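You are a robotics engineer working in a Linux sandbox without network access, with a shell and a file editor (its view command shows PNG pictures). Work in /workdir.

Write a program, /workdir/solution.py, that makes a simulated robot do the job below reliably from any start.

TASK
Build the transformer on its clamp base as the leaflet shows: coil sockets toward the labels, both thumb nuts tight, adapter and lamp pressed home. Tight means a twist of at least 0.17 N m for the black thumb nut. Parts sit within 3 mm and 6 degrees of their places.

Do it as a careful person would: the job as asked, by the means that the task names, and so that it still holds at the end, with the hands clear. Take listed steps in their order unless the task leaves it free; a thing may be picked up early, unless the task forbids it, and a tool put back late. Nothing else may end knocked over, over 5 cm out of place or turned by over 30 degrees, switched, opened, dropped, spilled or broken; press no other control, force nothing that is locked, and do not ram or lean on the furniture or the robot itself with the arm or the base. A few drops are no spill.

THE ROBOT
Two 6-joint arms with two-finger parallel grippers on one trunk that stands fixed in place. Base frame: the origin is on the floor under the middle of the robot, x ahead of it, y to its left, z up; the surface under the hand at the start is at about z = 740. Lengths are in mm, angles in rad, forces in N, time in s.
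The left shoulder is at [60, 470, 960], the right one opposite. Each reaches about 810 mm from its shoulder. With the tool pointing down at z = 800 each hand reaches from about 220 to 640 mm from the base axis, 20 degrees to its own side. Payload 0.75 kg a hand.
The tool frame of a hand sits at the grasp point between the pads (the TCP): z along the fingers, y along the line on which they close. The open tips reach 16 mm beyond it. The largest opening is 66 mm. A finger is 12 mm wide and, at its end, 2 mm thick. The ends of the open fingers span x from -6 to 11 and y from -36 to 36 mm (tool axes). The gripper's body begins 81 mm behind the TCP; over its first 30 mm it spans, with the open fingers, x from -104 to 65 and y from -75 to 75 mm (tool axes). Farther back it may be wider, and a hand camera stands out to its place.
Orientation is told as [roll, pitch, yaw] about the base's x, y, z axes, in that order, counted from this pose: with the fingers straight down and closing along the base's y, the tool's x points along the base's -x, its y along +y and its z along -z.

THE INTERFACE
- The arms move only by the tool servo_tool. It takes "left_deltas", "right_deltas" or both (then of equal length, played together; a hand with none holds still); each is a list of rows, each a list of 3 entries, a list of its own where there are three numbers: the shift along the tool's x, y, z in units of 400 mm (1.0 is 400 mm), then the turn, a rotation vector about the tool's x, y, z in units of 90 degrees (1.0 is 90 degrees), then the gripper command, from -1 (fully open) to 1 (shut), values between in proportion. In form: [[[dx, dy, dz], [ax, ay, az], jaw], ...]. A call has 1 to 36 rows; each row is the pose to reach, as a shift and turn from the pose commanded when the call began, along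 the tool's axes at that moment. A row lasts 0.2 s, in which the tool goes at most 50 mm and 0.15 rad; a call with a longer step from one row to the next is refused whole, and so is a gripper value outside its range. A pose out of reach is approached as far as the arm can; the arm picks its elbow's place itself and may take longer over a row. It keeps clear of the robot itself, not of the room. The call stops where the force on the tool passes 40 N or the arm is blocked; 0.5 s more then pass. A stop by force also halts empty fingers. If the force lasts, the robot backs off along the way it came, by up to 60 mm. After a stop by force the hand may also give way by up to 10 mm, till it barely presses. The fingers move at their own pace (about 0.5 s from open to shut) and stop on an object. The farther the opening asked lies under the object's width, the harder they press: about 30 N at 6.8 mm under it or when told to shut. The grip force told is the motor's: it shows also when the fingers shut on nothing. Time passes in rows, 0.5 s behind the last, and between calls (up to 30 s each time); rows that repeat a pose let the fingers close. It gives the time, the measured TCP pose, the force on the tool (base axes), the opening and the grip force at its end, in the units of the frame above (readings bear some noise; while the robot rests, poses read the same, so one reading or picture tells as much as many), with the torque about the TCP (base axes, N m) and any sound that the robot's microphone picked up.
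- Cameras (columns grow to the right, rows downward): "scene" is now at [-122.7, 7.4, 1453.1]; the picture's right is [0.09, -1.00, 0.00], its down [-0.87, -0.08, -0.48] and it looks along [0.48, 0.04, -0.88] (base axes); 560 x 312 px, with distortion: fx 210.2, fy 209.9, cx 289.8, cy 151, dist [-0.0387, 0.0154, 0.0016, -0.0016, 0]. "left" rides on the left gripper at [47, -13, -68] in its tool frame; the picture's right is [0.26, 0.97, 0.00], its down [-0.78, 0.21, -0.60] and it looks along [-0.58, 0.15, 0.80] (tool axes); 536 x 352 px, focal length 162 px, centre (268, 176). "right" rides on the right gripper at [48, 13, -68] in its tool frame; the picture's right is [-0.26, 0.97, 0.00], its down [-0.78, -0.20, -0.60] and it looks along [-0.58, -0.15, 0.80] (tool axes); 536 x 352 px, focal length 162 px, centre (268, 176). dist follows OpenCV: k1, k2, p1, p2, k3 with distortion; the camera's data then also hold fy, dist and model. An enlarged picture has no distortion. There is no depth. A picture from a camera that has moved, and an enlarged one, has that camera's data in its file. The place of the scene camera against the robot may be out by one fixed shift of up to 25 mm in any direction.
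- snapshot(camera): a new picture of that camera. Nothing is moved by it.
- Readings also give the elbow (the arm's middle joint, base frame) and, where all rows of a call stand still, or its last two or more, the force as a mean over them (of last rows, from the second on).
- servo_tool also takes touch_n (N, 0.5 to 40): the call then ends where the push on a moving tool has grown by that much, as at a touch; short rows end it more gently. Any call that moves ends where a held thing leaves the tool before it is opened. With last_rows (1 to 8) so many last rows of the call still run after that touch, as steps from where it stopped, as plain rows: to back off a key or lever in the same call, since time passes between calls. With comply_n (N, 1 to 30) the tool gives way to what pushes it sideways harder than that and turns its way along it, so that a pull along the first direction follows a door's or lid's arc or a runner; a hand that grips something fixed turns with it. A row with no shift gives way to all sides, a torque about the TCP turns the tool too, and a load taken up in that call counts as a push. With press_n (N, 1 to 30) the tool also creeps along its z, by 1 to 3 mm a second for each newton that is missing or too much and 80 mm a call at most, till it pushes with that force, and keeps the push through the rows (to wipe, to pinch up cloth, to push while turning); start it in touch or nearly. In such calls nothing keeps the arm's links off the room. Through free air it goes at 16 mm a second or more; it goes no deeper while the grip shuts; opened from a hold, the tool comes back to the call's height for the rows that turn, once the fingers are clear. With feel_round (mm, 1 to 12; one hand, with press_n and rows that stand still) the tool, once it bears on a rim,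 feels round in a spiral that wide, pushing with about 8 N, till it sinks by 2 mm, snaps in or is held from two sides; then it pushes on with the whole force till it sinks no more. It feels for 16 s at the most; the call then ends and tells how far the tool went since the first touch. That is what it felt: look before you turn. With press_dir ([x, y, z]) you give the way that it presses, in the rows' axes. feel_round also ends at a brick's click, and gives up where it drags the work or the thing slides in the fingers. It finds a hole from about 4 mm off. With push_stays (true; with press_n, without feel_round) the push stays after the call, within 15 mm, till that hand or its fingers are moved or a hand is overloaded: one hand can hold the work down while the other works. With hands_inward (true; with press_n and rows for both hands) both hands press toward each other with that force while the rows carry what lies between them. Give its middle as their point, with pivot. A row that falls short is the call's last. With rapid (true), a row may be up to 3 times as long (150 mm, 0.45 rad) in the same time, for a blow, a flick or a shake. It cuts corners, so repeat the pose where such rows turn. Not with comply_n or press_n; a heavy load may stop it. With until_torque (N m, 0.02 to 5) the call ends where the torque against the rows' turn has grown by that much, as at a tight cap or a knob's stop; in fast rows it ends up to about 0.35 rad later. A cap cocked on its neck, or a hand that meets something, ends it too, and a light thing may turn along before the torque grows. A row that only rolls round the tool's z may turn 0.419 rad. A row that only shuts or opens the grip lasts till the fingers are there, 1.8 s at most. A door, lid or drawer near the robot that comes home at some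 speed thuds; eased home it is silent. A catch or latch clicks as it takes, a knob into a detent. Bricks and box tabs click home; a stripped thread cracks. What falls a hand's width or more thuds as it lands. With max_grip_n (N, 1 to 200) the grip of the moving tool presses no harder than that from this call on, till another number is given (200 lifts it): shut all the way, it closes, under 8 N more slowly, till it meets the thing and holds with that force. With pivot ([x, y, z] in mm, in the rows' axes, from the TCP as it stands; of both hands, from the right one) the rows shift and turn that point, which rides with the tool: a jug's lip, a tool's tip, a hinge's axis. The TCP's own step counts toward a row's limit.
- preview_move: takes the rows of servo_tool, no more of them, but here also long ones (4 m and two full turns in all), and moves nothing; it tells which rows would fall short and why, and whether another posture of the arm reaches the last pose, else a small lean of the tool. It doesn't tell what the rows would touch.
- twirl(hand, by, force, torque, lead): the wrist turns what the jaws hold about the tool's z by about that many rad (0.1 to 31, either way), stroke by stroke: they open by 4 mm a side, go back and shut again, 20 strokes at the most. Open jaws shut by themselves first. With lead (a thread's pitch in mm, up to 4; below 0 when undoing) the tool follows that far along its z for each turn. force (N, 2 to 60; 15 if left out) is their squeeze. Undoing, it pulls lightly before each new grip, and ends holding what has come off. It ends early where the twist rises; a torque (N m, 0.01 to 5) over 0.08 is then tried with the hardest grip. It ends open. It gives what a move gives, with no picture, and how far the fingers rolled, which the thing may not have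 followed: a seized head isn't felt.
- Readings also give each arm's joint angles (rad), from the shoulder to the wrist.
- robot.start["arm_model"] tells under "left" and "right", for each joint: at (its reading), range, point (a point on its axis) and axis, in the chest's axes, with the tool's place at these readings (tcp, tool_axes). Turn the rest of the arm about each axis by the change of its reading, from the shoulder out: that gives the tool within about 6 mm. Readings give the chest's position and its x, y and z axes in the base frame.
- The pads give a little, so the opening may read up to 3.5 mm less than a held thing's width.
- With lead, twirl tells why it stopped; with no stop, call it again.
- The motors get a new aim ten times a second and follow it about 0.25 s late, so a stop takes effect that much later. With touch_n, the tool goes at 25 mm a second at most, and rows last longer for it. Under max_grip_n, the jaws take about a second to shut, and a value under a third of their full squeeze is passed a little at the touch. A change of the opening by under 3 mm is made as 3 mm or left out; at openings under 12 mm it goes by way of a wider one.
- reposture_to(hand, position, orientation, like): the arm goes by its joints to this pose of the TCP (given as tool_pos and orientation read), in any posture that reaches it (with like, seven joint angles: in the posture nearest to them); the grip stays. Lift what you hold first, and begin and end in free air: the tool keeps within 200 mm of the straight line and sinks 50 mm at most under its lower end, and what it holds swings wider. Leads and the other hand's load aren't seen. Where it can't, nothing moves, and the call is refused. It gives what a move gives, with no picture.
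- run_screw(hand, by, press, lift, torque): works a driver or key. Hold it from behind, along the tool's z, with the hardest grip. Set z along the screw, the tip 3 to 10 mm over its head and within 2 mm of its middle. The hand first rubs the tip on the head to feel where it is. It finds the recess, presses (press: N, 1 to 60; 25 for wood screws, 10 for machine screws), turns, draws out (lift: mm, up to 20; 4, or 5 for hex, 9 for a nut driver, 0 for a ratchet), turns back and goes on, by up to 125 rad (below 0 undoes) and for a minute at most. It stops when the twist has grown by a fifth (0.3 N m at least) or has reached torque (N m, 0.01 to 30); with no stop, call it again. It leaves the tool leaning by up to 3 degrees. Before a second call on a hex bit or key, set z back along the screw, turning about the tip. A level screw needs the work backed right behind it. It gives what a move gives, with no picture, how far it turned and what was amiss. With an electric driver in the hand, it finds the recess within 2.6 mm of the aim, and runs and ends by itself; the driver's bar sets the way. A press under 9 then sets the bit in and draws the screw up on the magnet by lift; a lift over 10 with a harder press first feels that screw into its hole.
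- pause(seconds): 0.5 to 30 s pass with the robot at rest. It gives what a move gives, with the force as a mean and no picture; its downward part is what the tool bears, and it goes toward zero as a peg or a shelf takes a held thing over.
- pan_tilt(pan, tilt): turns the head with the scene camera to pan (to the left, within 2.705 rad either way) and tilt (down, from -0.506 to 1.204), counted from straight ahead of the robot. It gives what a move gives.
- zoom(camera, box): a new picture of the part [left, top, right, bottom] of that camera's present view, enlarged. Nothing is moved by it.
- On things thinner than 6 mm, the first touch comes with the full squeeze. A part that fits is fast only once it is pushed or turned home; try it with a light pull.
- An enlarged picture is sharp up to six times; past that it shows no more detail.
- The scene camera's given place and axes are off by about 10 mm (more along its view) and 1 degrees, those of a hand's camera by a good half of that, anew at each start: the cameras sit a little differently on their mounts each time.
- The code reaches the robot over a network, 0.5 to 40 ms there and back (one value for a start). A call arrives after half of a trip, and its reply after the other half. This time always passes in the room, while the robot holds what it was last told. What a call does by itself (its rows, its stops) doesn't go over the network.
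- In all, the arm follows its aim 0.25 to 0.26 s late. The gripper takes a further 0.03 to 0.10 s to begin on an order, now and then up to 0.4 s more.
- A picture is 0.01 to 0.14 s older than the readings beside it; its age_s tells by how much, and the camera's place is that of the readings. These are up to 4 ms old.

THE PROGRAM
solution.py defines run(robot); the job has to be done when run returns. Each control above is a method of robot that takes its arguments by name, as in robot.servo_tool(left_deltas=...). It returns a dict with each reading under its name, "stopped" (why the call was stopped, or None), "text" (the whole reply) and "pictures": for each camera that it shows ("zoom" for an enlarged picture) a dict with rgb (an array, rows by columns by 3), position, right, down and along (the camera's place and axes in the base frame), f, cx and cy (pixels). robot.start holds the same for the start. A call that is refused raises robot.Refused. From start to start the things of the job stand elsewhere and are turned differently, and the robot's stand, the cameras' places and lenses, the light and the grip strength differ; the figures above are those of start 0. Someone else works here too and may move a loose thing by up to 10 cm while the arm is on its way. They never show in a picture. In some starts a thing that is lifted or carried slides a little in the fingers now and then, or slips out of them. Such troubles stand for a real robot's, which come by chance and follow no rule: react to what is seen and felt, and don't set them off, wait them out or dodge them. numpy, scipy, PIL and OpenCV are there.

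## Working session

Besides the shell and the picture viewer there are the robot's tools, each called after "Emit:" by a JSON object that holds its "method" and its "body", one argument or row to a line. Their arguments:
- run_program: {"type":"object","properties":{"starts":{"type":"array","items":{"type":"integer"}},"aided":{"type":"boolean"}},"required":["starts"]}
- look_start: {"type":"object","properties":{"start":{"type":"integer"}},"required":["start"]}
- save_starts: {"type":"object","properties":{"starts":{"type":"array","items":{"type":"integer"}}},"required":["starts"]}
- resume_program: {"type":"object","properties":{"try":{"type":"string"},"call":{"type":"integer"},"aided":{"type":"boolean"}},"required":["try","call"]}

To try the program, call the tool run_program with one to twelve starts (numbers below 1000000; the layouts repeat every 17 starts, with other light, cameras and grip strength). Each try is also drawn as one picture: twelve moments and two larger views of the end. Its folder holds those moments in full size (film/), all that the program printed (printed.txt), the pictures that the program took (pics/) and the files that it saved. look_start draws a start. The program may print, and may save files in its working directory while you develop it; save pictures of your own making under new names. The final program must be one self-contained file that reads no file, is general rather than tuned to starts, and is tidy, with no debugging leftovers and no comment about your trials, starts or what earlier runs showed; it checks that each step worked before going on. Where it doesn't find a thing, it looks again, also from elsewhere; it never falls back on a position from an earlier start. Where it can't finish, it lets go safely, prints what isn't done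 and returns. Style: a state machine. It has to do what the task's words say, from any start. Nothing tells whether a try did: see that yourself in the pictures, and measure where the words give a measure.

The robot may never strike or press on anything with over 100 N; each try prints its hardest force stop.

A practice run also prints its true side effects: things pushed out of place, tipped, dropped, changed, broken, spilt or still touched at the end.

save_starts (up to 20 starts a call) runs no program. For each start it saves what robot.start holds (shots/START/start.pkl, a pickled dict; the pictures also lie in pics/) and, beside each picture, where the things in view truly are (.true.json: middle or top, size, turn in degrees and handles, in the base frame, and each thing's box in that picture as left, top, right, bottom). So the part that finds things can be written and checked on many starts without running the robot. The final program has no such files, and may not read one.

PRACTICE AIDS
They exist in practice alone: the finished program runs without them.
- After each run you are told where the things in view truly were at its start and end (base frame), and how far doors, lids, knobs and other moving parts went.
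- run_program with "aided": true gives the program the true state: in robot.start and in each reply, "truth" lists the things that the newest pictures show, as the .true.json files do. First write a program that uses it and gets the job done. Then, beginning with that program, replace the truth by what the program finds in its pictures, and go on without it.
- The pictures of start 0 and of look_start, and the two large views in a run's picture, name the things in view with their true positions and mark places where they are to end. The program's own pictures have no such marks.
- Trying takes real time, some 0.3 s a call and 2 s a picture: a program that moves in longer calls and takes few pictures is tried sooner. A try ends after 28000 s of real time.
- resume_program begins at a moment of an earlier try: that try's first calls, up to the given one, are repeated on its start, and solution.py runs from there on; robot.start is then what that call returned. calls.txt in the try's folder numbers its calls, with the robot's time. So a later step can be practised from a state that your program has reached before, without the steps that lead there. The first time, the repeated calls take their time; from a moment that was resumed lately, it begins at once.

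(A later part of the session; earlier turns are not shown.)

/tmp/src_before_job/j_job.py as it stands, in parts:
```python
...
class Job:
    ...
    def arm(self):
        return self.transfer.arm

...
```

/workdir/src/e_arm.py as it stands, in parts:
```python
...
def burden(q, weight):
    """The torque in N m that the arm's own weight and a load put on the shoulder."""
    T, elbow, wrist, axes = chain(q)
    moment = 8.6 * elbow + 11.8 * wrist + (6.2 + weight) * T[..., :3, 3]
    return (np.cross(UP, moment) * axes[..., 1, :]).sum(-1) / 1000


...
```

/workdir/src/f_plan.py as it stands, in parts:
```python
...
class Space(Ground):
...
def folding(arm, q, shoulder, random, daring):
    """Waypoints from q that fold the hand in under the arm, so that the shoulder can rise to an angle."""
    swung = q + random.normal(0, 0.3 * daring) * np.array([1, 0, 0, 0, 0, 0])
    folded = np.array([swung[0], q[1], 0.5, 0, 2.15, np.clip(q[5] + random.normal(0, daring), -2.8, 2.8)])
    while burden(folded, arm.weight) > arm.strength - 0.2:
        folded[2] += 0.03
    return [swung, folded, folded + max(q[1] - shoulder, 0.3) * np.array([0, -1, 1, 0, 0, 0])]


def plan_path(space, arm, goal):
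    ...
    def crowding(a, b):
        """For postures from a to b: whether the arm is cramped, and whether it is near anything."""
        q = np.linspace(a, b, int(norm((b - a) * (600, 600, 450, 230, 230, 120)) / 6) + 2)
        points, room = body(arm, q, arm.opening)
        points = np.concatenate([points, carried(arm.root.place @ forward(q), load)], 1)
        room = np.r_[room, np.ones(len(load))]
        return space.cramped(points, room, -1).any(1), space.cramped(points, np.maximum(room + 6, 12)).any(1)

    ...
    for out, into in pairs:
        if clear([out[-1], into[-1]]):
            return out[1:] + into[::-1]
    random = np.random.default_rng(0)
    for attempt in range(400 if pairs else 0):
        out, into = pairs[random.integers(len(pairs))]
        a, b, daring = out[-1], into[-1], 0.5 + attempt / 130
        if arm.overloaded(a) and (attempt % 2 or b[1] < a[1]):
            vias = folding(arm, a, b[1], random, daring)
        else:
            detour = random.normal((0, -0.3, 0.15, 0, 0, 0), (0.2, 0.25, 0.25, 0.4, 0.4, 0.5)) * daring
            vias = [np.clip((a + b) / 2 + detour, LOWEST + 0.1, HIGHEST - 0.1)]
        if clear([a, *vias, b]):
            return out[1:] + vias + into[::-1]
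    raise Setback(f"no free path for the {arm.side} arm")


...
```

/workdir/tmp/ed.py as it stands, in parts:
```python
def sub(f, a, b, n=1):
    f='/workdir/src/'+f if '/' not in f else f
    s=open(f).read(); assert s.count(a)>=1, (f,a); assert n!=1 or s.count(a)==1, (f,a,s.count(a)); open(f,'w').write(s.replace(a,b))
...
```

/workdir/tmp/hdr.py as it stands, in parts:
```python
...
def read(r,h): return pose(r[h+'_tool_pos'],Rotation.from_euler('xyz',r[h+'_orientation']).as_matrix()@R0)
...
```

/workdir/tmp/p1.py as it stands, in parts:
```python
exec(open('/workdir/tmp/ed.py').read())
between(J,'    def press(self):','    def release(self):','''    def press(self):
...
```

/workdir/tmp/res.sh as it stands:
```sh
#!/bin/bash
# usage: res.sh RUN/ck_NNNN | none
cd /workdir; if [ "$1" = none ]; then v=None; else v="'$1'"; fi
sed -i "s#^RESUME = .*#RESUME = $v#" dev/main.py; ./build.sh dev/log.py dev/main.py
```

```bash
cd /workdir && cat > tmp/e1.py <<'E'
exec(open('/workdir/tmp/ed.py').read())
sub(F,'''    folded = np.array([swung[0], q[1], 0.5, 0, 2.15, np.clip(q[5] + random.normal(0, daring), -2.8, 2.8)])
    while burden(folded, arm.weight) > arm.strength - 0.2:
        folded[2] += 0.03
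    return [swung, folded, folded + max(q[1] - shoulder, 0.3) * np.array([0, -1, 1, 0, 0, 0])]
''','''    tucked = np.array([swung[0], q[1], 0.5, 0, 2.15, np.clip(q[5] + random.normal(0, daring), -2.8, 2.8)])
    folded = tucked.copy()
    while burden(folded, arm.weight) > arm.strength - 0.2:
        folded[2] += 0.03
    return [swung, tucked, folded, folded + max(q[1] - shoulder, 0.3) * np.array([0, -1, 1, 0, 0, 0])]
''')
sub(F,'''            vias = folding(arm, a, b[1], random, daring)
''','''            vias = folding(arm, a, b[1], random, daring)
            sunk = np.array(vias) + (0, 0.06 * (1 - attempt / 400), 0, 0, 0, 0)  # the shoulder gives way meanwhile
            if crowding(*sunk[:2])[1].any() or crowding(*sunk[1:3])[1].any():
                continue
''')
E
python tmp/e1.py && tmp/res.sh none && cat src/a_geom.py src/d_belief.py src/g_eyes.py
```

```text
2736 solution.py
import contextlib
import dataclasses
import functools
import itertools

import cv2
import numpy as np
from scipy.optimize import linprog
from scipy.spatial import ConvexHull
from scipy.spatial.transform import Rotation

DEG = np.pi / 180
UP = np.array([0.0, 0.0, 1.0])


# ---------------------------------------------------------------------------
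# Poses: 4 x 4 matrices in mm. A small change of a pose is a 6-vector
# (shift, rotation vector) along the pose's own axes.
# ---------------------------------------------------------------------------

def pose(position=(0, 0, 0), rotation=None):
    T = np.eye(4)
    T[:3, 3] = position
    if rotation is not None:
        T[:3, :3] = rotation
    return T


def turn(vector):
    return cv2.Rodrigues(np.asarray(vector, float))[0]


def turn_of(R):
    return Rotation.from_matrix(R[:3, :3]).as_rotvec()


def rot_x(a):
    return turn((a, 0, 0))


def rot_y(a):
    return turn((0, a, 0))


def rot_z(a):
    return turn((0, 0, a))


def inv(T):
    return pose(-T[:3, :3].T @ T[:3, 3], T[:3, :3].T)


def apply(T, points):
    return np.asarray(points, float) @ T[:3, :3].T + T[:3, 3]


def nudge(T, change):
    return T @ pose(change[:3], turn(change[3:]))


def change_between(A, B):
    D = inv(A) @ B
    return np.r_[D[:3, 3], turn_of(D)]


def shifted(T, shift):
    return pose(T[:3, 3] + shift, T[:3, :3])


def adjoint(T):
    """Carries a small change from the frame T into the frame in which T is given."""
    R, p = T[:3, :3], T[:3, 3]
    A = np.zeros((6, 6))
    A[:3, :3] = A[3:, 3:] = R
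    A[:3, 3:] = np.cross(p, R.T).T
    return A


def spread(shift, angle, axes=np.eye(3)):
    """Covariance of a pose from deviations (mm, degrees) along the rows of axes."""
    A = np.kron(np.eye(2), axes[:3, :3])
    return A.T @ np.diag(np.r_[np.ones(3) * shift, np.ones(3) * angle * DEG] ** 2) @ A


def unit(v):
    return v / np.maximum(np.linalg.norm(v, axis=-1, keepdims=True), 1e-9)


def norm(v):
    return float(np.linalg.norm(v))


def ramp(x, zero, one):
    return np.clip((x - zero) / (one - zero), 0, 1)


# ---------------------------------------------------------------------------
# Shapes: unions of convex solids, with sample points along their edges
# ---------------------------------------------------------------------------

class Solid:
    def __init__(self, corners, paint=None, rounding=0.0, smooth=False):
        self.corners = np.array(corners, float)
        self.paint, self.rounding, self.smooth = paint, rounding, smooth
        planes = ConvexHull(self.corners).equations
        _, first = np.unique(np.round(planes, 4) + 0.0, axis=0, return_index=True)
        self.planes = planes[first]
        self.middle = (self.corners.min(0) + self.corners.max(0)) / 2
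        self.radius = np.linalg.norm(self.corners - self.middle, axis=1).max()

    def gap(self, points):
        """Distance of points outside the solid's faces, negative inside."""
        return (points @ self.planes[:, :3].T + self.planes[:, 3]).max(-1)

    def edges(self):
        on = np.abs(self.corners @ self.planes[:, :3].T + self.planes[:, 3]) < 1e-4
        for i, j in zip(*np.nonzero(np.triu(on.T.astype(int) @ on, 1) >= 2)):
            ends = self.corners[on[:, i] & on[:, j]]
            yield ends[0], ends[-1], self.planes[i, :3], self.planes[j, :3]

    def hides(self, eye, points, margin):
        """Which points lie behind the solid, grown by margin, as seen from eye."""
        at_eye = self.planes[:, :3] @ eye + self.planes[:, 3] - margin
        rate = (points - eye) @ self.planes[:, :3].T
        t = -at_eye / np.where(np.abs(rate) < 1e-9, 1e-9, rate)
        enter = np.where(rate < 0, t, 0).max(1)
        leave = np.where(rate >= 0, t, 1).min(1)
        return np.maximum(enter, 0) < np.minimum(leave, 1)


def box(x, y, z, paint=None, rounding=0.0):
    return Solid(list(itertools.product(x, y, z)), paint, rounding)


def circle(x, y, z, radius, n=24):
    a = np.arange(n) * 2 * np.pi / n
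    return np.c_[x + radius * np.cos(a), y + radius * np.sin(a), np.full(n, float(z))]


def lathe(x, y, profile, paint, n=20):
    return Solid(np.vstack([circle(x, y, z, r, n) for z, r in profile]), paint, smooth=True)


def frame(outer, inner, z, paint):
    """Four boxes around a rectangular hole; outer and inner are half sizes."""
    (X, Y), (x, y) = outer, inner
    return [box((-X, X), (y, Y), z, paint), box((-X, X), (-Y, -y), z, paint),
            box((x, X), (-y, y), z, paint), box((-X, -x), (-y, y), z, paint)]


def rectangle(x, y, z):
    return np.array([(x[0], y[0], z), (x[1], y[0], z), (x[1], y[1], z), (x[0], y[1], z)], float)


def along(a, b, step):
    n = max(1, int(norm(b - a) / step + 0.37))
    return a + np.outer((np.arange(n) + 0.5) / n, b - a)


class Shape:
    """Solids and marks. A mark is (outline or line, normal, paint inside, paint outside)."""

    def __init__(self, solids, marks=(), step=1.5):
        self.solids, self.marks = solids, marks
        self.corners = np.vstack([s.corners for s in solids])
        self.middle = (self.corners.min(0) + self.corners.max(0)) / 2
        self.radius = np.linalg.norm(self.corners - self.middle, axis=1).max()
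        rows = [row for solid in solids if solid.paint for row in self._solid_edges(solid, step)]
        for outline, normal, inside, outside in marks:
            normal = np.array(normal, float)
            for a, b in zip(outline if len(outline) > 2 else outline[:1], np.roll(outline, -1, 0)):
                out = np.cross(unit(b - a), normal)
                out *= np.copysign(1, out @ (a - outline.mean(0)))
                rows += [(p, unit(b - a), normal, normal, out, 0, False, inside, outside)
                         for p in along(a, b, step)]
        if rows:
            (self.point, self.tangent, self.face1, self.face2, self.out, self.rounding,
             self.smooth, self.inside, self.outside) = map(np.array, zip(*rows))

    def _solid_edges(self, solid, step):
        others = [s for s in self.solids if s is not solid]
        for a, b, n1, n2 in solid.edges():
            points, out = along(a, b, step), unit(n1 + n2)
            free = np.ones(len(points), bool)
            for side in (unit(n1 - n2), unit(n2 - n1), out):
                for other in others:
                    free &= other.gap(points + 0.2 * side + 0.05 * out) > 0
            smooth = solid.smooth and n1 @ n2 > 0.6
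            for p in points[free]:
                yield p, unit(b - a), n1, n2, out, solid.rounding, smooth, solid.paint, ""

    def gap(self, points):
        return np.min([s.gap(points) for s in self.solids], axis=0)

    def hides(self, eye, points, margin):
        rays, hidden = unit(points - eye), np.zeros(len(points), bool)
        for solid in self.solids:
            to = solid.middle - eye
            near = (to @ to - (rays @ to) ** 2 < (solid.radius + abs(margin) + 1) ** 2) & ~hidden
            if near.any():
                hidden[near] = solid.hides(eye, points[near], margin)
        return hidden


# ---------------------------------------------------------------------------
# What the robot believes: a tree of poses under one Kalman filter
# ---------------------------------------------------------------------------

class Belief:
    def __init__(self):
        self.nodes, self.covariance = [], np.zeros((0, 0))

    def add(self, node, covariance):
        self.nodes.append(node)
        self.covariance = np.pad(self.covariance, (0, 6))
        self.covariance[-6:, -6:] = covariance
        return slice(len(self.covariance) - 6, len(self.covariance))

    def slope(self, node):
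        """How a node's pose, in world axes, follows the filter's state."""
        J = np.zeros((6, len(self.covariance)))
        while node:
            J[:, node.slot] = node.slope()
            node = node.parent
        return J

    def link(self, origin, node):
        """The pose of node as seen from origin, its slope and its covariance."""
        H = adjoint(inv(node.place)) @ (self.slope(node) - self.slope(origin))
        covariance = H @ self.covariance @ H.T + spread(0.01, 0.005)
        return (inv(origin.place) if origin else np.eye(4)) @ node.place, H, covariance

    def correct(self, H, information, pull, floor):
        """Takes in a fit; floor is the error that no number of edge points removes."""
        soften = np.linalg.inv(np.eye(6) + information @ floor)
        information, pull = soften @ information, soften @ pull
        cross = self.covariance @ H.T
        gain = cross @ np.linalg.inv(np.eye(6) + information @ H @ cross)
        self.covariance -= gain @ information @ cross.T
        self.covariance = (self.covariance + self.covariance.T) / 2
        change = gain @ pull
        for node in self.nodes:
            node.shift(change[node.slot])


class Node:
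    """A pose, given in the frame of its parent."""

    def __init__(self, belief, parent, local, covariance):
        self.belief, self.parent, self.local = belief, parent, local
        self.slot = belief.add(self, covariance)

    @property
    def place(self):
        return self.parent.place @ self.local if self.parent else self.local

    def slope(self):
        return adjoint(self.place)

    def shift(self, change):
        self.move_axes(nudge(np.eye(4), change))

    def flip(self, R):
        self.move_axes(pose(rotation=R))

    def move_axes(self, T):
        """Moves the node by T; its doubt stays the same as seen from its parent."""
        A, P = adjoint(inv(T)), self.belief.covariance
        self.local = self.local @ T
        P[self.slot] = A @ P[self.slot]
        P[:, self.slot] = P[:, self.slot] @ A.T

    def doubt(self, covariance):
        self.belief.covariance[self.slot, self.slot] += covariance

    def fade(self, kept, covariance):
        """Lets the node's pose relax toward its parent's, and renews its scatter."""
        self.local = nudge(np.eye(4), kept * change_between(np.eye(4), self.local))
        self.belief.covariance[self.slot] *= kept
        self.belief.covariance[:, self.slot] *= kept
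        self.doubt((1 - kept ** 2) * covariance)

    def hang_on(self, parent):
        """Changes the parent and keeps the place."""
        self.local, H, _ = self.belief.link(parent, self)
        self.parent = parent
        P = self.belief.covariance
        P[self.slot] = H @ P
        P[:, self.slot] = P @ H.T

    def tie(self, local, covariance):
        """Takes in that the node can only be near a certain pose in its parent's frame."""
        firmness = np.linalg.inv(covariance)
        H = self.belief.link(self.parent, self)[1]
        self.belief.correct(H, firmness, firmness @ change_between(self.local, local), np.zeros((6, 6)))

    def put(self, parent, local, covariance):
        """Starts afresh from a new pose."""
        self.fade(0, covariance)
        self.parent, self.local = parent, local


class Thing(Node):
    def __init__(self, belief, name, kind):
        super().__init__(belief, None, np.eye(4), spread(1, 1))
        self.name, self.kind, self.known, self.seen_closely = name, kind, False, False
        self.haunts = []  # (node, pose on it, covariance): places where it may stand but could not have fallen to rest

    @property
    def shape(self):
        return self.kind.shape

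    @property
    def root(self):
        """The lowest of the things that it is built on."""
        return self.parent.root if isinstance(self.parent, Thing) else self

    @property
    def middle(self):
        return apply(self.place, self.shape.middle)


# ---------------------------------------------------------------------------
# Cameras
# ---------------------------------------------------------------------------

class Camera:
    MAX_ZOOM, MAX_PIXELS_PER_MM = 6.0, 4.5

    def __init__(self, robot, name, node):
        picture = robot.start["pictures"][name]
        self.robot, self.name, self.node, self.f = robot, name, node, picture["f"]
        self.size = np.array(picture["rgb"].shape[1::-1], float)
        self.matrix = np.array([(self.f, 0, picture["cx"]), (0, self.f, picture["cy"]), (0, 0, 1)], float)
        self.distortion = np.array(picture.get("dist", np.zeros(5)), float)
        self.gain = np.ones(3)
        self.balance(picture["rgb"])

    def balance(self, rgb):
        """Sets the colour gains from the green mat in a picture."""
        colours = cv2.blur(rgb, (3, 3)).reshape(-1, 3)
        r, g, b = colours.T.astype(float)
        mat = (g > 1.15 * r) & (g > 1.15 * b) & (g > 45)
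        if mat.sum() > 1000:
            self.gain = MAT_RGB / np.median(colours[mat], 0)

    def pixels(self, points):
        seen = apply(inv(self.node.place), points)
        seen[:, 2] = np.maximum(seen[:, 2], 0.3 * np.abs(seen[:, :2]).max(1))
        return cv2.projectPoints(seen, np.zeros(3), np.zeros(3), self.matrix, self.distortion)[0][:, 0]

    def enlarge(self, middle, zoom):
        half = self.size / zoom / 2
        middle = np.clip(middle, half, self.size - half)
        area = np.r_[middle - half, middle + half].clip(0, np.tile(self.size, 2))
        return self.robot.zoom(camera=self.name, box=area.tolist())["pictures"]["zoom"]

    def look_at(self, points, margin=6):
        """The most enlarged view that holds the points."""
        pixels = self.pixels(points).clip(0, self.size)
        closest = self.MAX_PIXELS_PER_MM * norm(points.mean(0) - self.node.place[:3, 3]) / self.f
        zoom = np.clip(min(*self.size / (np.ptp(pixels, axis=0) + 2 * margin), closest), 1, self.MAX_ZOOM)
        return View(self.enlarge((pixels.min(0) + pixels.max(0)) / 2, zoom), self.gain)

    def panorama(self, points, f):
        """One view of the points with focal length f, put together from several pictures."""
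        pixels, zoom = self.pixels(points).clip(0, self.size), min(f / self.f, self.MAX_ZOOM)
        tile = self.size / zoom
        low, high = pixels.min(0) + tile / 2, pixels.max(0) - tile / 2
        counts = np.ceil(np.maximum(high - low, 0) / (0.92 * tile)).astype(int) + 1
        tiles = [self.enlarge(middle, zoom) for middle in itertools.product(*map(np.linspace, low, high, counts))]
        corners = np.array([((0, 0), self.size) - np.array([t["cx"], t["cy"]]) for t in tiles])
        corners *= f / np.array([t["f"] for t in tiles])[:, None, None]
        centre = -corners.min((0, 1))
        size = np.ceil(corners.max((0, 1)) + centre).astype(int)
        rgb = np.zeros((size[1], size[0], 3), np.uint8)
        for t in tiles:
            scale = f / t["f"]
            shift = centre - 0.5 - scale * (np.array([t["cx"], t["cy"]]) - 0.5)
            cv2.warpAffine(t["rgb"], np.c_[scale * np.eye(2), shift], tuple(size), rgb,
                           cv2.INTER_LINEAR, cv2.BORDER_TRANSPARENT)
        return View(dict(tiles[0], rgb=rgb, f=f, cx=centre[0], cy=centre[1]), self.gain)
```

Emit:
{"method": "run_program", "body": {
  "starts": [88],
  "aided": true
}}

```text
start 88: the program ran to its end; ended at 120 s after 76 calls; force stops 0; side effects: none; picture: runs/050_start88/film.png
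truly, at the start (base frame, mm): horseshoe core middle [613.0, -40.0, 750.0], turned -87.0 degrees; iron yoke middle [408.0, 176.0, 759.0], turned 161.0 degrees; clamp bar middle [522.0, 165.0, 764.0], turned -90.0 degrees; blue coil middle [432.0, -280.0, 771.0], turned -90.0 degrees; red coil middle [655.0, -188.0, 762.0], turned -157.0 degrees; black thumb nut middle [272.0, -159.0, 747.0], turned 11.0 degrees; black thumb nut middle [345.0, -270.0, 756.0], turned 90.0 degrees; coax adapter middle [370.0, -336.0, 757.0], turned -126.0 degrees; white lamp module middle [559.0, -206.0, 757.0], turned 77.0 degrees; clamp base middle [445.0, -30.0, 813.0], turned -90.0 degrees; transformer kit board middle [435.0, -30.0, 754.0], turned -90.0 degrees
truly, at the end (base frame, mm): horseshoe core middle [404.0, -177.0, 759.0], turned 1.0 degrees; iron yoke middle [408.0, 176.0, 759.0], turned 161.0 degrees; clamp bar middle [522.0, 165.0, 764.0], turned -90.0 degrees; blue coil middle [433.0, -280.0, 771.0], turned -90.0 degrees; red coil middle [655.0, -188.0, 762.0], turned -157.0 degrees; black thumb nut middle [272.0, -159.0, 747.0], turned 11.0 degrees; black thumb nut middle [345.0, -270.0, 756.0], turned 90.0 degrees; coax adapter middle [370.0, -336.0, 757.0], turned -126.0 degrees; white lamp module middle [559.0, -206.0, 757.0], turned 77.0 degrees; transformer kit board middle [435.0, -30.0, 754.0], turned -90.0 degrees; clamp base middle [445.0, -30.0, 813.0], turned -90.0 degrees; orange resistor module middle [528.0, 498.0, 767.0], turned -90.0 degrees; brown resistor module middle [529.0, 543.0, 767.0], turned -90.0 degrees; transistor module middle [529.0, 588.0, 767.0], turned -90.0 degrees; link module middle [579.0, 498.0, 767.0], turned -90.0 degrees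; link module middle [580.0, 543.0, 767.0], turned -90.0 degrees
```

```bash
cd /workdir && cat src/b_parts.py src/c_vision.py
```

```text
# ---------------------------------------------------------------------------
# The kit. On the board and the base, x runs from the blue label to the red
# one and the labels lie toward -y.
# ---------------------------------------------------------------------------

TABLE_TOP, BOARD_TOP = 740.0, 749.0
POST_X, LEG_X, PIN_X, SOCKET_Y = 82.0, 35.0, 9.5, -36.5
POCKET_FLOOR, STUD_TOP = 14.0, 128.0
SIDES = (-1, 1)
LEVEL = np.eye(3)
HALF_TURN = [LEVEL, rot_z(np.pi)]
BRICK_TURNS = HALF_TURN + [rot_x(np.pi), rot_y(np.pi)]
X_AXIS, Y_AXIS, Z_AXIS = np.eye(3)


class Kind:
    """A sort of thing.

    colours: paints by which it is found.  rests: turns in which it can lie on a table.
    twins: turns that leave it the same.  grips: (point, closing axis, width, cost).
    poor_grips: those that serve only to move it."""

    def __init__(self, shape, colours, rests=(LEVEL,), twins=(LEVEL,), grips=(), poor_grips=(), weight=0.0,
                 balance=(0, 0, 0)):
        self.shape, self.colours, self.rests, self.twins = shape, colours, rests, twins
        self.grips, self.poor_grips, self.weight, self.balance = grips, poor_grips, weight, np.array(balance, float)
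        _, first = np.unique((shape.point / 4).round(), axis=0, return_index=True)
        boxes = [s.corners for s in shape.solids if not s.smooth]
        self.skin = np.vstack([shape.point[first]] + boxes)


def make_board():
    solids = [box((-310, 310), (-135, 135), (-9, 0), "wood", 0.5), box((185, 285), (74, 106), (0, 20))]
    solids += [box((x - 3.5, x + 3.5), (63, 111), (0, 10)) for x in (-250, -140)]
    return Kind(Shape(solids, step=4), ["wood"])


def make_leaflet():
    tent = Solid([(x, y, z) for x in (-210, 210) for y, z in ((-134, 0), (134, 0), (0, 265))], "white")
    return Kind(Shape([tent], step=5), ["white"])


def make_base():
    solids = [box((-100, 100), (-52, 52), (0, 12), "navy", 1.0)]
    solids += frame((58.7, 24.4), (45.7, 10.7), (12, 30.7), "navy")
    for side in SIDES:
        solids += [lathe(side * POST_X, 0, [(12, 6), (103.3, 6)], "steel"),
                   lathe(side * POST_X, 0, [(103.3, 2.9), (STUD_TOP - 1, 2.9), (STUD_TOP, 1.9)], "steel")]
    marks = [(rectangle((-95.4, 95.4), (-49.3, -26.7), 12), UP, "white", "navy"),
             (rectangle((-92.2, -4.1), (-46.9, -29.2), 12), UP, "blue", "white"),
             (rectangle((4.1, 92.2), (-46.9, -29.2), 12), UP, "red", "white")]
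    return Kind(Shape(solids, marks, step=2), ["navy", "red", "white"])


def make_core():
    solids = [box((-45, 45), (-10, 10), (-35, -15), "iron")]
    solids += [Solid(np.vstack([rectangle((x - r, x + r), (-r, r), z) for z, r in ((-15, 10), (33.8, 10), (35, 8.8))]), "iron")
               for x in (-LEG_X, LEG_X)]
    seams = [(np.array([(side * 25, y, -15), (side * 45, y, -15)]), (0, y / 10, 0), "steel", "steel")
             for side in SIDES for y in (-10, 10)]
    grips = [((side * LEG_X, 0, z), X_AXIS, 20, 0) for side in SIDES for z in (0, 10, 22)]
    grips += [((x, 0, -25), Z_AXIS, 20, 0.3) for x in (-8, 0, 8)] + [((0, 0, -22), Y_AXIS, 20, 0.5)]
    grips += [((side * LEG_X, 0, 0), Y_AXIS, 20, 0.5) for side in SIDES]
    return Kind(Shape(solids, seams), ["iron"], [LEVEL, rot_x(90 * DEG), rot_y(90 * DEG), rot_x(np.pi)],
                HALF_TURN, grips, weight=5.8, balance=(0, 0, -6.6))


def make_yoke():
    twins = [rot_x(k * 90 * DEG) @ twin for k in range(4) for twin in HALF_TURN]
    grips = [((x, 0, 0), axis, 20, 0) for x in (-24, -12, 0, 12, 24) for axis in (Y_AXIS, Z_AXIS)]
    return Kind(Shape([box((-45, 45), (-10, 10), (-10, 10), "iron", 0.5)]), ["iron"],
                [LEVEL, rot_y(90 * DEG)], twins, grips, weight=2.8)


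def make_bar():
    marks = [(circle(side * POST_X, 0, 5 * face, 3.75, 16), face * UP, "steel", "white")
             for side in SIDES for face in SIDES]
    marks += [(rectangle((-92, 92), (-width, width), height * face) @ R.T, face * R[:, 2], "sheen", "steel")
              for R, width, height in ((LEVEL, 11, 5), (rot_x(90 * DEG), 5, 11)) for face in SIDES]
    grips = [((x, 0, 0), axis, width, abs(x) / 60)
             for x in (-36, -18, 0, 18, 36) for axis, width in ((Y_AXIS, 22), (Z_AXIS, 10))]
    return Kind(Shape([box((-92, 92), (-11, 11), (-5, 5), "steel", 0.5)], marks), ["white"],
                [LEVEL, rot_x(90 * DEG)], BRICK_TURNS, grips, weight=1.1)


def make_coil(colour):
    bore = (10.75, 10.75)
    solids = frame((23, 23), bore, (18.8, 22), colour) + frame((23, 23), bore, (-22, -18.8), colour)
    solids += frame((21.4, 21.4), bore, (-18.8, 18.8), "copper")
    solids += [box((-23, 23), (-48, -23.2), (-22, 0.5), colour, 0.7)]
    marks = [(circle(side * PIN_X, SOCKET_Y, 0.5, radius, 16), UP, inside, outside) for side in SIDES
             for radius, inside, outside in ((2.35, "black", "white"), (3.7, "white", colour))]
    grips = [((0, y, z), X_AXIS, 46, cost) for y, z, cost in ((-4, 16, 0), (-4, 5, 0), (-35, -9, 0.3))]
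    grips += [((0, 0, 16), Y_AXIS, 46, 0), ((0, 0, 12), Y_AXIS, 46, 0)]
    grips += [((x, y, 0), Z_AXIS, 44, 0.3) for x, y in ((-16, 0), (16, 0), (0, 16))]
    rests = [LEVEL, rot_x(np.pi), rot_y(90 * DEG), rot_y(-90 * DEG), rot_x(-90 * DEG), rot_x(90 * DEG)]
    return Kind(Shape(solids, marks), [colour, "copper"], rests, [LEVEL], grips, weight=1.2, balance=(0, -4, -1))


def make_module(colour, paint, head):
    solids = [box((-17, 17), (-8.5, 8.5), (-11, 11), paint, 1.2)] + head
    solids += [lathe(side * PIN_X, 0, [(-26, 0.8), (-24.5, 1.9), (-11, 1.9)], "steel", 12) for side in SIDES]
    grips = [((0, 0, z), X_AXIS, 34, abs(z) / 20) for z in (0, 3)] + [((0, 0, 3), Y_AXIS, 17, 0.3)]
    grips += [((16.5 * x, 8 * y, 0), Z_AXIS, 22, 1.5) for x in SIDES for y in SIDES]
    by_the_pins = [((0, 0, -19), X_AXIS, 22.8, 1.0)]
    return Kind(Shape(solids, step=1), [colour], [rot_x(90 * DEG), rot_y(90 * DEG)], HALF_TURN, grips, by_the_pins, weight=0.2)


def make_adapter():
    return make_module("iron", "iron", [lathe(0, 0, [(11, 6), (14, 6)], "steel"),
                                        lathe(0, 0, [(14, 4.8), (25.3, 4.8)], "steel")])


def make_lamp():
    bulb = [(23 + 6.45 * np.sin(a), 6.45 * np.cos(a)) for a in np.linspace(-1.2, 1.45, 7)]
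    return make_module("white", "ivory", [lathe(0, 0, [(11, 5), (17, 5)], "steel"), lathe(0, 0, bulb, "bulb", 16)])


def make_nut():
    solids = [lathe(0, 0, [(-3.5, 12.3), (7.5, 12.3)], "iron", 24), lathe(0, 0, [(-7.5, 7), (-3.5, 7)], "iron", 12)]
    marks = [(circle(0, 0, 7.5 * face, 3.35, 16), face * UP, "steel", "iron") for face in SIDES]
    twins = [rot_z(k * 30 * DEG) for k in range(12)]
    grips = [((0, 0, z), twin[:, 0], 24.4, cost) for twin in twins[:6] for z, cost in ((2, 0), (-0.5, 1.2))]
    by_the_faces = [((0, 0, 0), Z_AXIS, 15, 0.5)]
    return Kind(Shape(solids, marks, step=1), ["iron"], [LEVEL, rot_x(np.pi), rot_x(90 * DEG)], twins, grips, by_the_faces, weight=0.1)


BOARD, LEAFLET, BASE = make_board(), make_leaflet(), make_base()
CORE, YOKE, BAR, NUT = make_core(), make_yoke(), make_bar(), make_nut()
BLUE_COIL, RED_COIL, ADAPTER, LAMP = make_coil("blue"), make_coil("red"), make_adapter(), make_lamp()
HOLDER_SLOTS = [pose((x, 90, 31)) for x in (209, 261)]
STORAGE = {BAR: [pose((-195, 87, 15))], ADAPTER: HOLDER_SLOTS, LAMP: HOLDER_SLOTS}  # on the board


# ---------------------------------------------------------------------------
# The hand, in tool axes
# ---------------------------------------------------------------------------

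FULL_OPENING = 66.0
FINGERTIP = np.array([3.2, 0.0, 16.4])
# Cross-sections of a finger: z, half width inside, half width outside, inner y, outer y.
FINGER_SECTIONS = np.array([(16.4, 4.95, 4.95, 0.33, 1.65), (-48, 27.9, 18.4, 6.4, 29.4), (-78, 26, 24, 6.4, 30)])


def finger_section(z, side, opening):
    inner, outer, near, far = (np.interp(-z, -FINGER_SECTIONS[:, 0], column) for column in FINGER_SECTIONS.T[1:])
    return np.array([(FINGERTIP[0] + x, side * (opening / 2 + y), z)
                     for x, y in ((-inner, near), (inner, near), (outer, far), (-outer, far))])


@functools.lru_cache(32)
def fingers(opening):
    """The fingers as the hand's camera sees them."""
    solids = []
    for side in SIDES:
        tip, slim, wide, root = (finger_section(z, side, opening) for z in (16.4, -20, -48, -78))
        knuckle = [(3 + 26 * np.cos(a), side * (opening / 2 + y), -54 + 26 * np.sin(a))
                   for a in np.arange(12) * 30 * DEG for y in (7, 30)]
        solids += [Solid(np.vstack([tip, slim]), "finger"), Solid(np.vstack([slim, wide])),
                   Solid(np.vstack([root, knuckle]))]
    return Shape(solids, step=0.8)


HAND_BODY = Shape([box((-17, 31), (-76, 76), (-101, -77)), box((-41, 35), (-35, 35), (-220, -101)),
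                   box((-116, -41), (-21, 21), (-141, -99)), box((31, 64), (-26, 26), (-101, -66))])
LIMB = Shape([box((-35, 35), (-35, 35), (-30, 330))])


def box_skin(x, y, z, step=12.5):
    """Points on the faces of a box, but for the face toward the wrist."""
    grid = np.array(list(itertools.product(*(np.linspace(a, b, int(np.ceil((b - a) / step)) + 1) for a, b in (x, y, z)))))
    return grid[np.isin(grid[:, 0], x) | np.isin(grid[:, 1], y) | (grid[:, 2] == z[1])]


@functools.lru_cache(64)
def hand_skin(side, opening):
    """Points on the hand, and the room in mm that each must keep."""
    parts = []
    for z in (16.4, 13, 9, 4, -2, -8, -15, -22, -30, -39, -48, -58, -68):
        for finger in SIDES:
            ring = finger_section(z, finger, opening)
            if z < 0:
                ring = np.vstack([ring, (ring + np.roll(ring, 1, 0))[1:] / 2])
            parts.append((ring, 1 if z > 0 else 3))
    camera_y = (-26, -6) if side == "left" else (6, 26)
    parts += [(box_skin((-17, 31), (-76, 76), (-101, -77)), 6), (box_skin((-41, 11), (-22, 22), (-136, -102), 17), 6),
              (box_skin((-116, -41), (-21, 21), (-141, -99), 14), 6), (box_skin((42, 64), camera_y, (-96, -72)), 6)]
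    return np.vstack([p for p, _ in parts]), np.concatenate([np.full(len(p), room) for p, room in parts])


# ---------------------------------------------------------------------------
# Pictures, and fitting a shape's edges to one
# ---------------------------------------------------------------------------

MAT_RGB = np.array([71.0, 112.0, 86.0])
PAINTS = {
    "red": lambda r, g, b: ramp(r / g, 1.7, 2.3) * ramp(r, 25, 45),
    "blue": lambda r, g, b: ramp(b / g, 1.3, 1.55) * ramp(b / r, 1.7, 2.2) * ramp(b, 25, 45),
    "navy": lambda r, g, b: ramp(b / r, 0.9, 1.2) * ramp(b / g, 0.9, 1.02) * ramp(g, 130, 100),
    "slate": lambda r, g, b: ramp(b / r, 1.15, 1.35) * ramp(g, 130, 100),
    "copper": lambda r, g, b: ramp(r / g, 1.3, 1.7) * ramp(g, 80, 55),
    "black": lambda r, g, b: ramp(g, 80, 55) * ramp(r / b, 1.9, 1.5) * ramp(g / r, 1.4, 1.2),
    "iron": lambda r, g, b: np.maximum(
        ramp(np.maximum(r, g), 68, 48) * ramp(r / g, 1.9, 1.5) * ramp(b / g, 1.4, 1.2),
        ramp(r / b, 1.9, 1.5) * ramp(g / r, 1.42, 1.15) * ramp(b / r, 1.25, 1.1) * ramp(g, 150, 120)),
    "white": lambda r, g, b: ramp(r / b, 1.75, 1.45) * ramp(g / r, 1.2, 1.08) * ramp(r, 70, 110),
    "ivory": lambda r, g, b: np.maximum(
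        PAINTS["white"](r, g, b), 0.55 * ramp(r / b, 2.2, 1.9) * ramp(g / r, 1.2, 1.08) * ramp(r, 135, 115)),
    "bulb": lambda r, g, b: np.maximum(
        ramp(r / b, 1.3, 1.5) * ramp(r / g, 1.27, 1.17) * ramp(g / r, 1.1, 1.0), ramp(r / b, 2.4, 2.8)),
    "wood": lambda r, g, b: (ramp(r / b, 1.55, 1.9) * ramp(r / g, 1.08, 1.2) * ramp(r / g, 1.9, 1.6)
                             * ramp(r, 45, 70)),
    "mat": lambda r, g, b: ramp(g / r, 1.2, 1.42) * ramp(g / b, 1.05, 1.2) * ramp(g, 35, 55),
    "sheen": lambda r, g, b: PAINTS["white"](r, g, b),  # of bright metal, where it faces up
    "finger": lambda r, g, b: ramp(np.maximum(np.maximum(r, g), b), 85, 60),
    "steel": lambda r, g, b: np.full_like(r, 0.6),
}


class View:
    """One picture, with colours scaled so that the mat looks like MAT_RGB."""

    def __init__(self, picture, gain=1.0):
        self.f, self.centre = picture["f"], np.array([picture["cx"], picture["cy"]]) - 0.5
        self.rgb = cv2.GaussianBlur((picture["rgb"] * gain).astype(np.float32), (0, 0), 0.7)
        self.size = np.array(self.rgb.shape[1::-1])
        axes = np.array([picture["right"], picture["down"], picture["along"]]).T
        self.told = pose(picture["position"], Rotation.from_matrix(axes).as_matrix())
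        self._paints = {}

    def paint(self, name):
        if name not in self._paints:
            self._paints[name] = PAINTS[name](*cv2.split(self.rgb + 4)).astype(np.float32)
        return self._paints[name]

    def project(self, points):
        return self.f * points[..., :2] / np.maximum(points[..., 2:], 1e-3) + self.centre

    def rays(self, pixels):
        xy = (np.asarray(pixels, float) - self.centre) / self.f
        return np.concatenate([xy, np.ones_like(xy[..., :1])], -1)

    def holds(self, pixels, border=0):
        return ((pixels >= border) & (pixels <= self.size - 1 - border)).all(-1)


def sample(image, pixels):
    pixels = np.ascontiguousarray(pixels, np.float32)
    return cv2.remap(image, pixels, None, cv2.INTER_LINEAR, borderMode=cv2.BORDER_REPLICATE)


class Outline:
    """The visible edge points of a shape at the pose T in the camera's frame.

    blockers lists (shape, pose in the camera's frame, margin) of what may hide them."""

    def __init__(self, view, shape, T, blockers=(), spacing=3.0):
        eye = inv(T)[:3, 3]
        sight = unit(eye - shape.point)
        front1, front2 = (shape.face1 * sight).sum(1), (shape.face2 * sight).sum(1)
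        rim = front1 * front2 < 0
        crease = (front1 > 0.08) & (front2 > 0.08) & ~shape.smooth
        out = unit(np.cross(shape.tangent, sight))
        out *= np.where((out * shape.out).sum(1) < 0, -1, 1)[:, None]
        bulge = np.where(rim[:, None], out, shape.out) - shape.face1 - shape.face2
        local = shape.point + shape.rounding[:, None] * bulge
        seen = apply(T, local)
        pixel = view.project(seen)
        dull = (shape.inside == "sheen") & (shape.face1 @ (view.told[2, :3] @ T[:3, :3]) < 0.5)
        index = np.flatnonzero((rim | crease) & ~dull & (seen[:, 2] > 10) & view.holds(pixel, 3)
                               & (np.abs((shape.tangent * sight).sum(1)) < 0.97))
        run = unit(view.project(apply(T, local[index] + 0.1 * shape.tangent[index])) - pixel[index])
        cell = np.c_[pixel[index] / spacing, 4 * shape.out[index]].round()
        keep = np.sort(np.unique(cell, axis=0, return_index=True)[1])
        keep = keep[~shape.hides(eye, shape.point[index[keep]] + 0.1 * shape.out[index[keep]], -0.05)]
        self.unblocked = len(keep)
        for other, place, margin in blockers:
            back = inv(place)
            keep = keep[~other.hides(back[:3, 3], apply(back, seen[index[keep]]), margin)]
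        self.index = index = index[keep]
        self.local, self.seen, self.pixel, self.run = local[index], seen[index], pixel[index], run[keep]
        self.rim, self.inside, self.outside = rim[index], shape.inside[index], shape.outside[index]
        facing = np.where(rim, np.maximum(front1, front2), np.minimum(front1, front2))[index]
        self.inside = np.where((self.inside == "iron") & (facing < 0.4), "steel", self.inside)  # it then mirrors
        across = self.run[:, ::-1] * (1, -1)
        outward = view.project(apply(T, self.local + 0.1 * out[index])) - self.pixel
        self.across = across * np.where((across * outward).sum(1) < 0, -1, 1)[:, None]
        self.sharp = self.rim | (self.outside != "")
        self.slope = self.slope_along(view, T, self.across)

    def __len__(self):
        return len(self.index)

    def slope_along(self, view, T, way):
        """How far each point moves along way in the picture for a change of the pose."""
        depth = self.seen[:, 2:]
        g = np.c_[way, -(way * self.seen[:, :2] / depth).sum(1)] * view.f / depth @ T[:3, :3]
        return np.c_[g, np.cross(self.local, g)]

    def evidence(self, view, reach):
        """For each point and each offset across its edge, how well the picture shows that edge."""
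        offsets = np.arange(-reach - 3, reach + 4)
        line = self.pixel[:, None] + offsets[:, None] * self.across[:, None]
        tone = sum(sample(view.rgb, line + k * self.run[:, None]) for k in (-1.5, 0, 1.5)) / 3
        step = np.linalg.norm(tone[:, 4:-2] - tone[:, 2:-4], axis=2)
        contrast = step / np.sqrt(2 * (tone[:, 4:-2] + tone[:, 2:-4]).mean(2) + 32)
        colour = np.ones_like(step)
        for name in set(self.inside) - {"steel"}:
            mine = self.inside == name
            paint = sample(view.paint(name), line[mine])
            inner, outer = np.maximum(paint[:, :-6], paint[:, 1:-5]), paint[:, 6:]
            apart = np.where(self.sharp[mine, None], 1 - 0.5 * outer, 0.2 + 0.8 * outer)
            colour[mine] = (0.1 + 0.9 * inner) * apart
        for name in set(self.outside) - {""}:
            mine = self.outside == name
            paint = sample(view.paint(name), line[mine])
            colour[mine] *= 0.3 + 0.7 * np.maximum(paint[:, 6:], paint[:, 5:-1])
        colour[self.inside == "steel"] *= 0.6
        return step, ramp(contrast, 0.25, 1.2) * colour * view.holds(line[:, 3:-3], 1)


class Fit:
    """Fits the pose T of a shape in the camera's frame, given its covariance beforehand."""

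    PIXEL_ERROR = 1.6

    def __init__(self, view, shape, T, covariance, blockers=(), seed=0):
        self.view, self.shape, self.blockers = view, shape, blockers
        self.expected, self.T = T, T
        self.covariance, self.firmness = covariance, np.linalg.inv(covariance)
        self.count, self.support, self.visible, self.in_view = 0, 0.0, 0.0, 0
        self.information, self.pull = np.zeros((6, 6)), np.zeros(6)
        self._search(np.random.default_rng(seed))
        for reach, widths in ((9, (4, 3, 2)), (6, (2, 1.5, 1.1)), (4, (1.1, 0.9, 0.8))):
            if not self._refine(reach, widths):
                break

    @property
    def change(self):
        return change_between(self.expected, self.T)

    @property
    def in_plain_view(self):
        return self.in_view > 30 and self.visible > 0.2

    def _search(self, random):
        """Coarse to fine random search for the pose that puts the edges on likely pixels."""
        scatter = self.covariance * 1.5
        for _ in range(4):
            edge = Outline(self.view, self.shape, self.T, self.blockers, spacing=7)
            if len(edge) < 8:
                return
            doubt = np.sqrt(np.percentile(np.einsum("ij,jk,ik->i", edge.slope, scatter, edge.slope), 75))
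            if doubt < 1.5:
                return
            reach = int(min(3 * doubt + 4, 120))
            trust, way = np.where(edge.sharp, 1, 0.4), unit(edge.slope[:, :3])
            rarity = np.einsum("ij,jk,ik->i", way, np.linalg.inv(way.T * trust @ way / trust.sum() + 0.1 * LEVEL), way)
            score = (edge.evidence(self.view, reach)[1] * (trust * rarity / rarity.mean())[:, None]).astype(np.float32)
            blur = max(1.0, doubt / 4)
            score = cv2.dilate(score, np.ones((1, 2 * int(blur / 1.5) + 1), np.uint8))
            score = cv2.GaussianBlur(score, (0, 1), blur, borderType=cv2.BORDER_REPLICATE)
            offset, mean = self.change, np.zeros(6)
            rows = np.arange(len(edge))
            for count in (2500, 600, 600):
                tries = mean + random.standard_normal((count, 6)) @ np.linalg.cholesky(scatter).T
                tries[0] = mean
                at = np.clip(tries @ edge.slope.T + reach + 0.5, 0, 2 * reach).astype(int)
                cost = np.einsum("ij,jk,ik->i", tries + offset, self.firmness, tries + offset)
                mean = tries[np.argmax(score[rows, at].mean(1) - 0.003 * cost)]
                scatter = scatter * 0.3
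            scatter = scatter * 0.16 / 0.3 ** 3
            self.T = nudge(self.T, mean)

    def _refine(self, reach, widths):
        edge = Outline(self.view, self.shape, self.T, self.blockers)
        self.in_view, self.visible = len(edge), len(edge) / max(edge.unblocked, 1)
        if len(edge) < 8:
            self.count, self.support = 0, 0.0
            return False
        step, score = edge.evidence(self.view, reach + 1)
        before, at, after = step[:, :-2], step[:, 1:-1], step[:, 2:]
        strength = (at >= before) * (at > after) * score[:, 1:-1]
        bend = np.minimum(before - 2 * at + after, -1e-6)
        place = np.arange(-reach, reach + 1) + np.clip(0.5 * (before - after) / bend, -0.5, 0.5)
        trust = np.where(edge.sharp, 1, 0.35) / self.PIXEL_ERROR ** 2
        offset, move = self.change, np.zeros(6)
        for width in np.repeat(widths, 2):
            likely = strength * np.exp(-0.5 * ((place - (edge.slope @ move)[:, None]) / width) ** 2)
            total = likely.sum(1)
            found = (likely * place).sum(1) / (total + 1e-9)
            weight = total / (total + 0.15)
            weighted = edge.slope.T * weight * trust / max(1, width)
            self.information = weighted @ edge.slope
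            move = np.linalg.solve(self.information + self.firmness, weighted @ found - self.firmness @ offset)
        self.T = nudge(self.T, move)
        self.pull = (self.information + self.firmness) @ self.change
        self.edge, self.weight = edge, weight  #dev
        self.count = float(weight.sum())
        self.support = self._weakest_share(unit(edge.slope[:, :3]), trust / trust.max(), weight)
        return True

    @staticmethod
    def _weakest_share(way, trust, found):
        """The share of edges found, among those that tell about a shift in the worst direction."""
        slack = (5 + 0.02 * trust.sum()) * LEVEL
        achieved = way.T * trust * found @ way + np.average(found, weights=trust) * slack
        return float(np.linalg.eigvals(np.linalg.solve(way.T * trust @ way + slack, achieved)).real.min())
```

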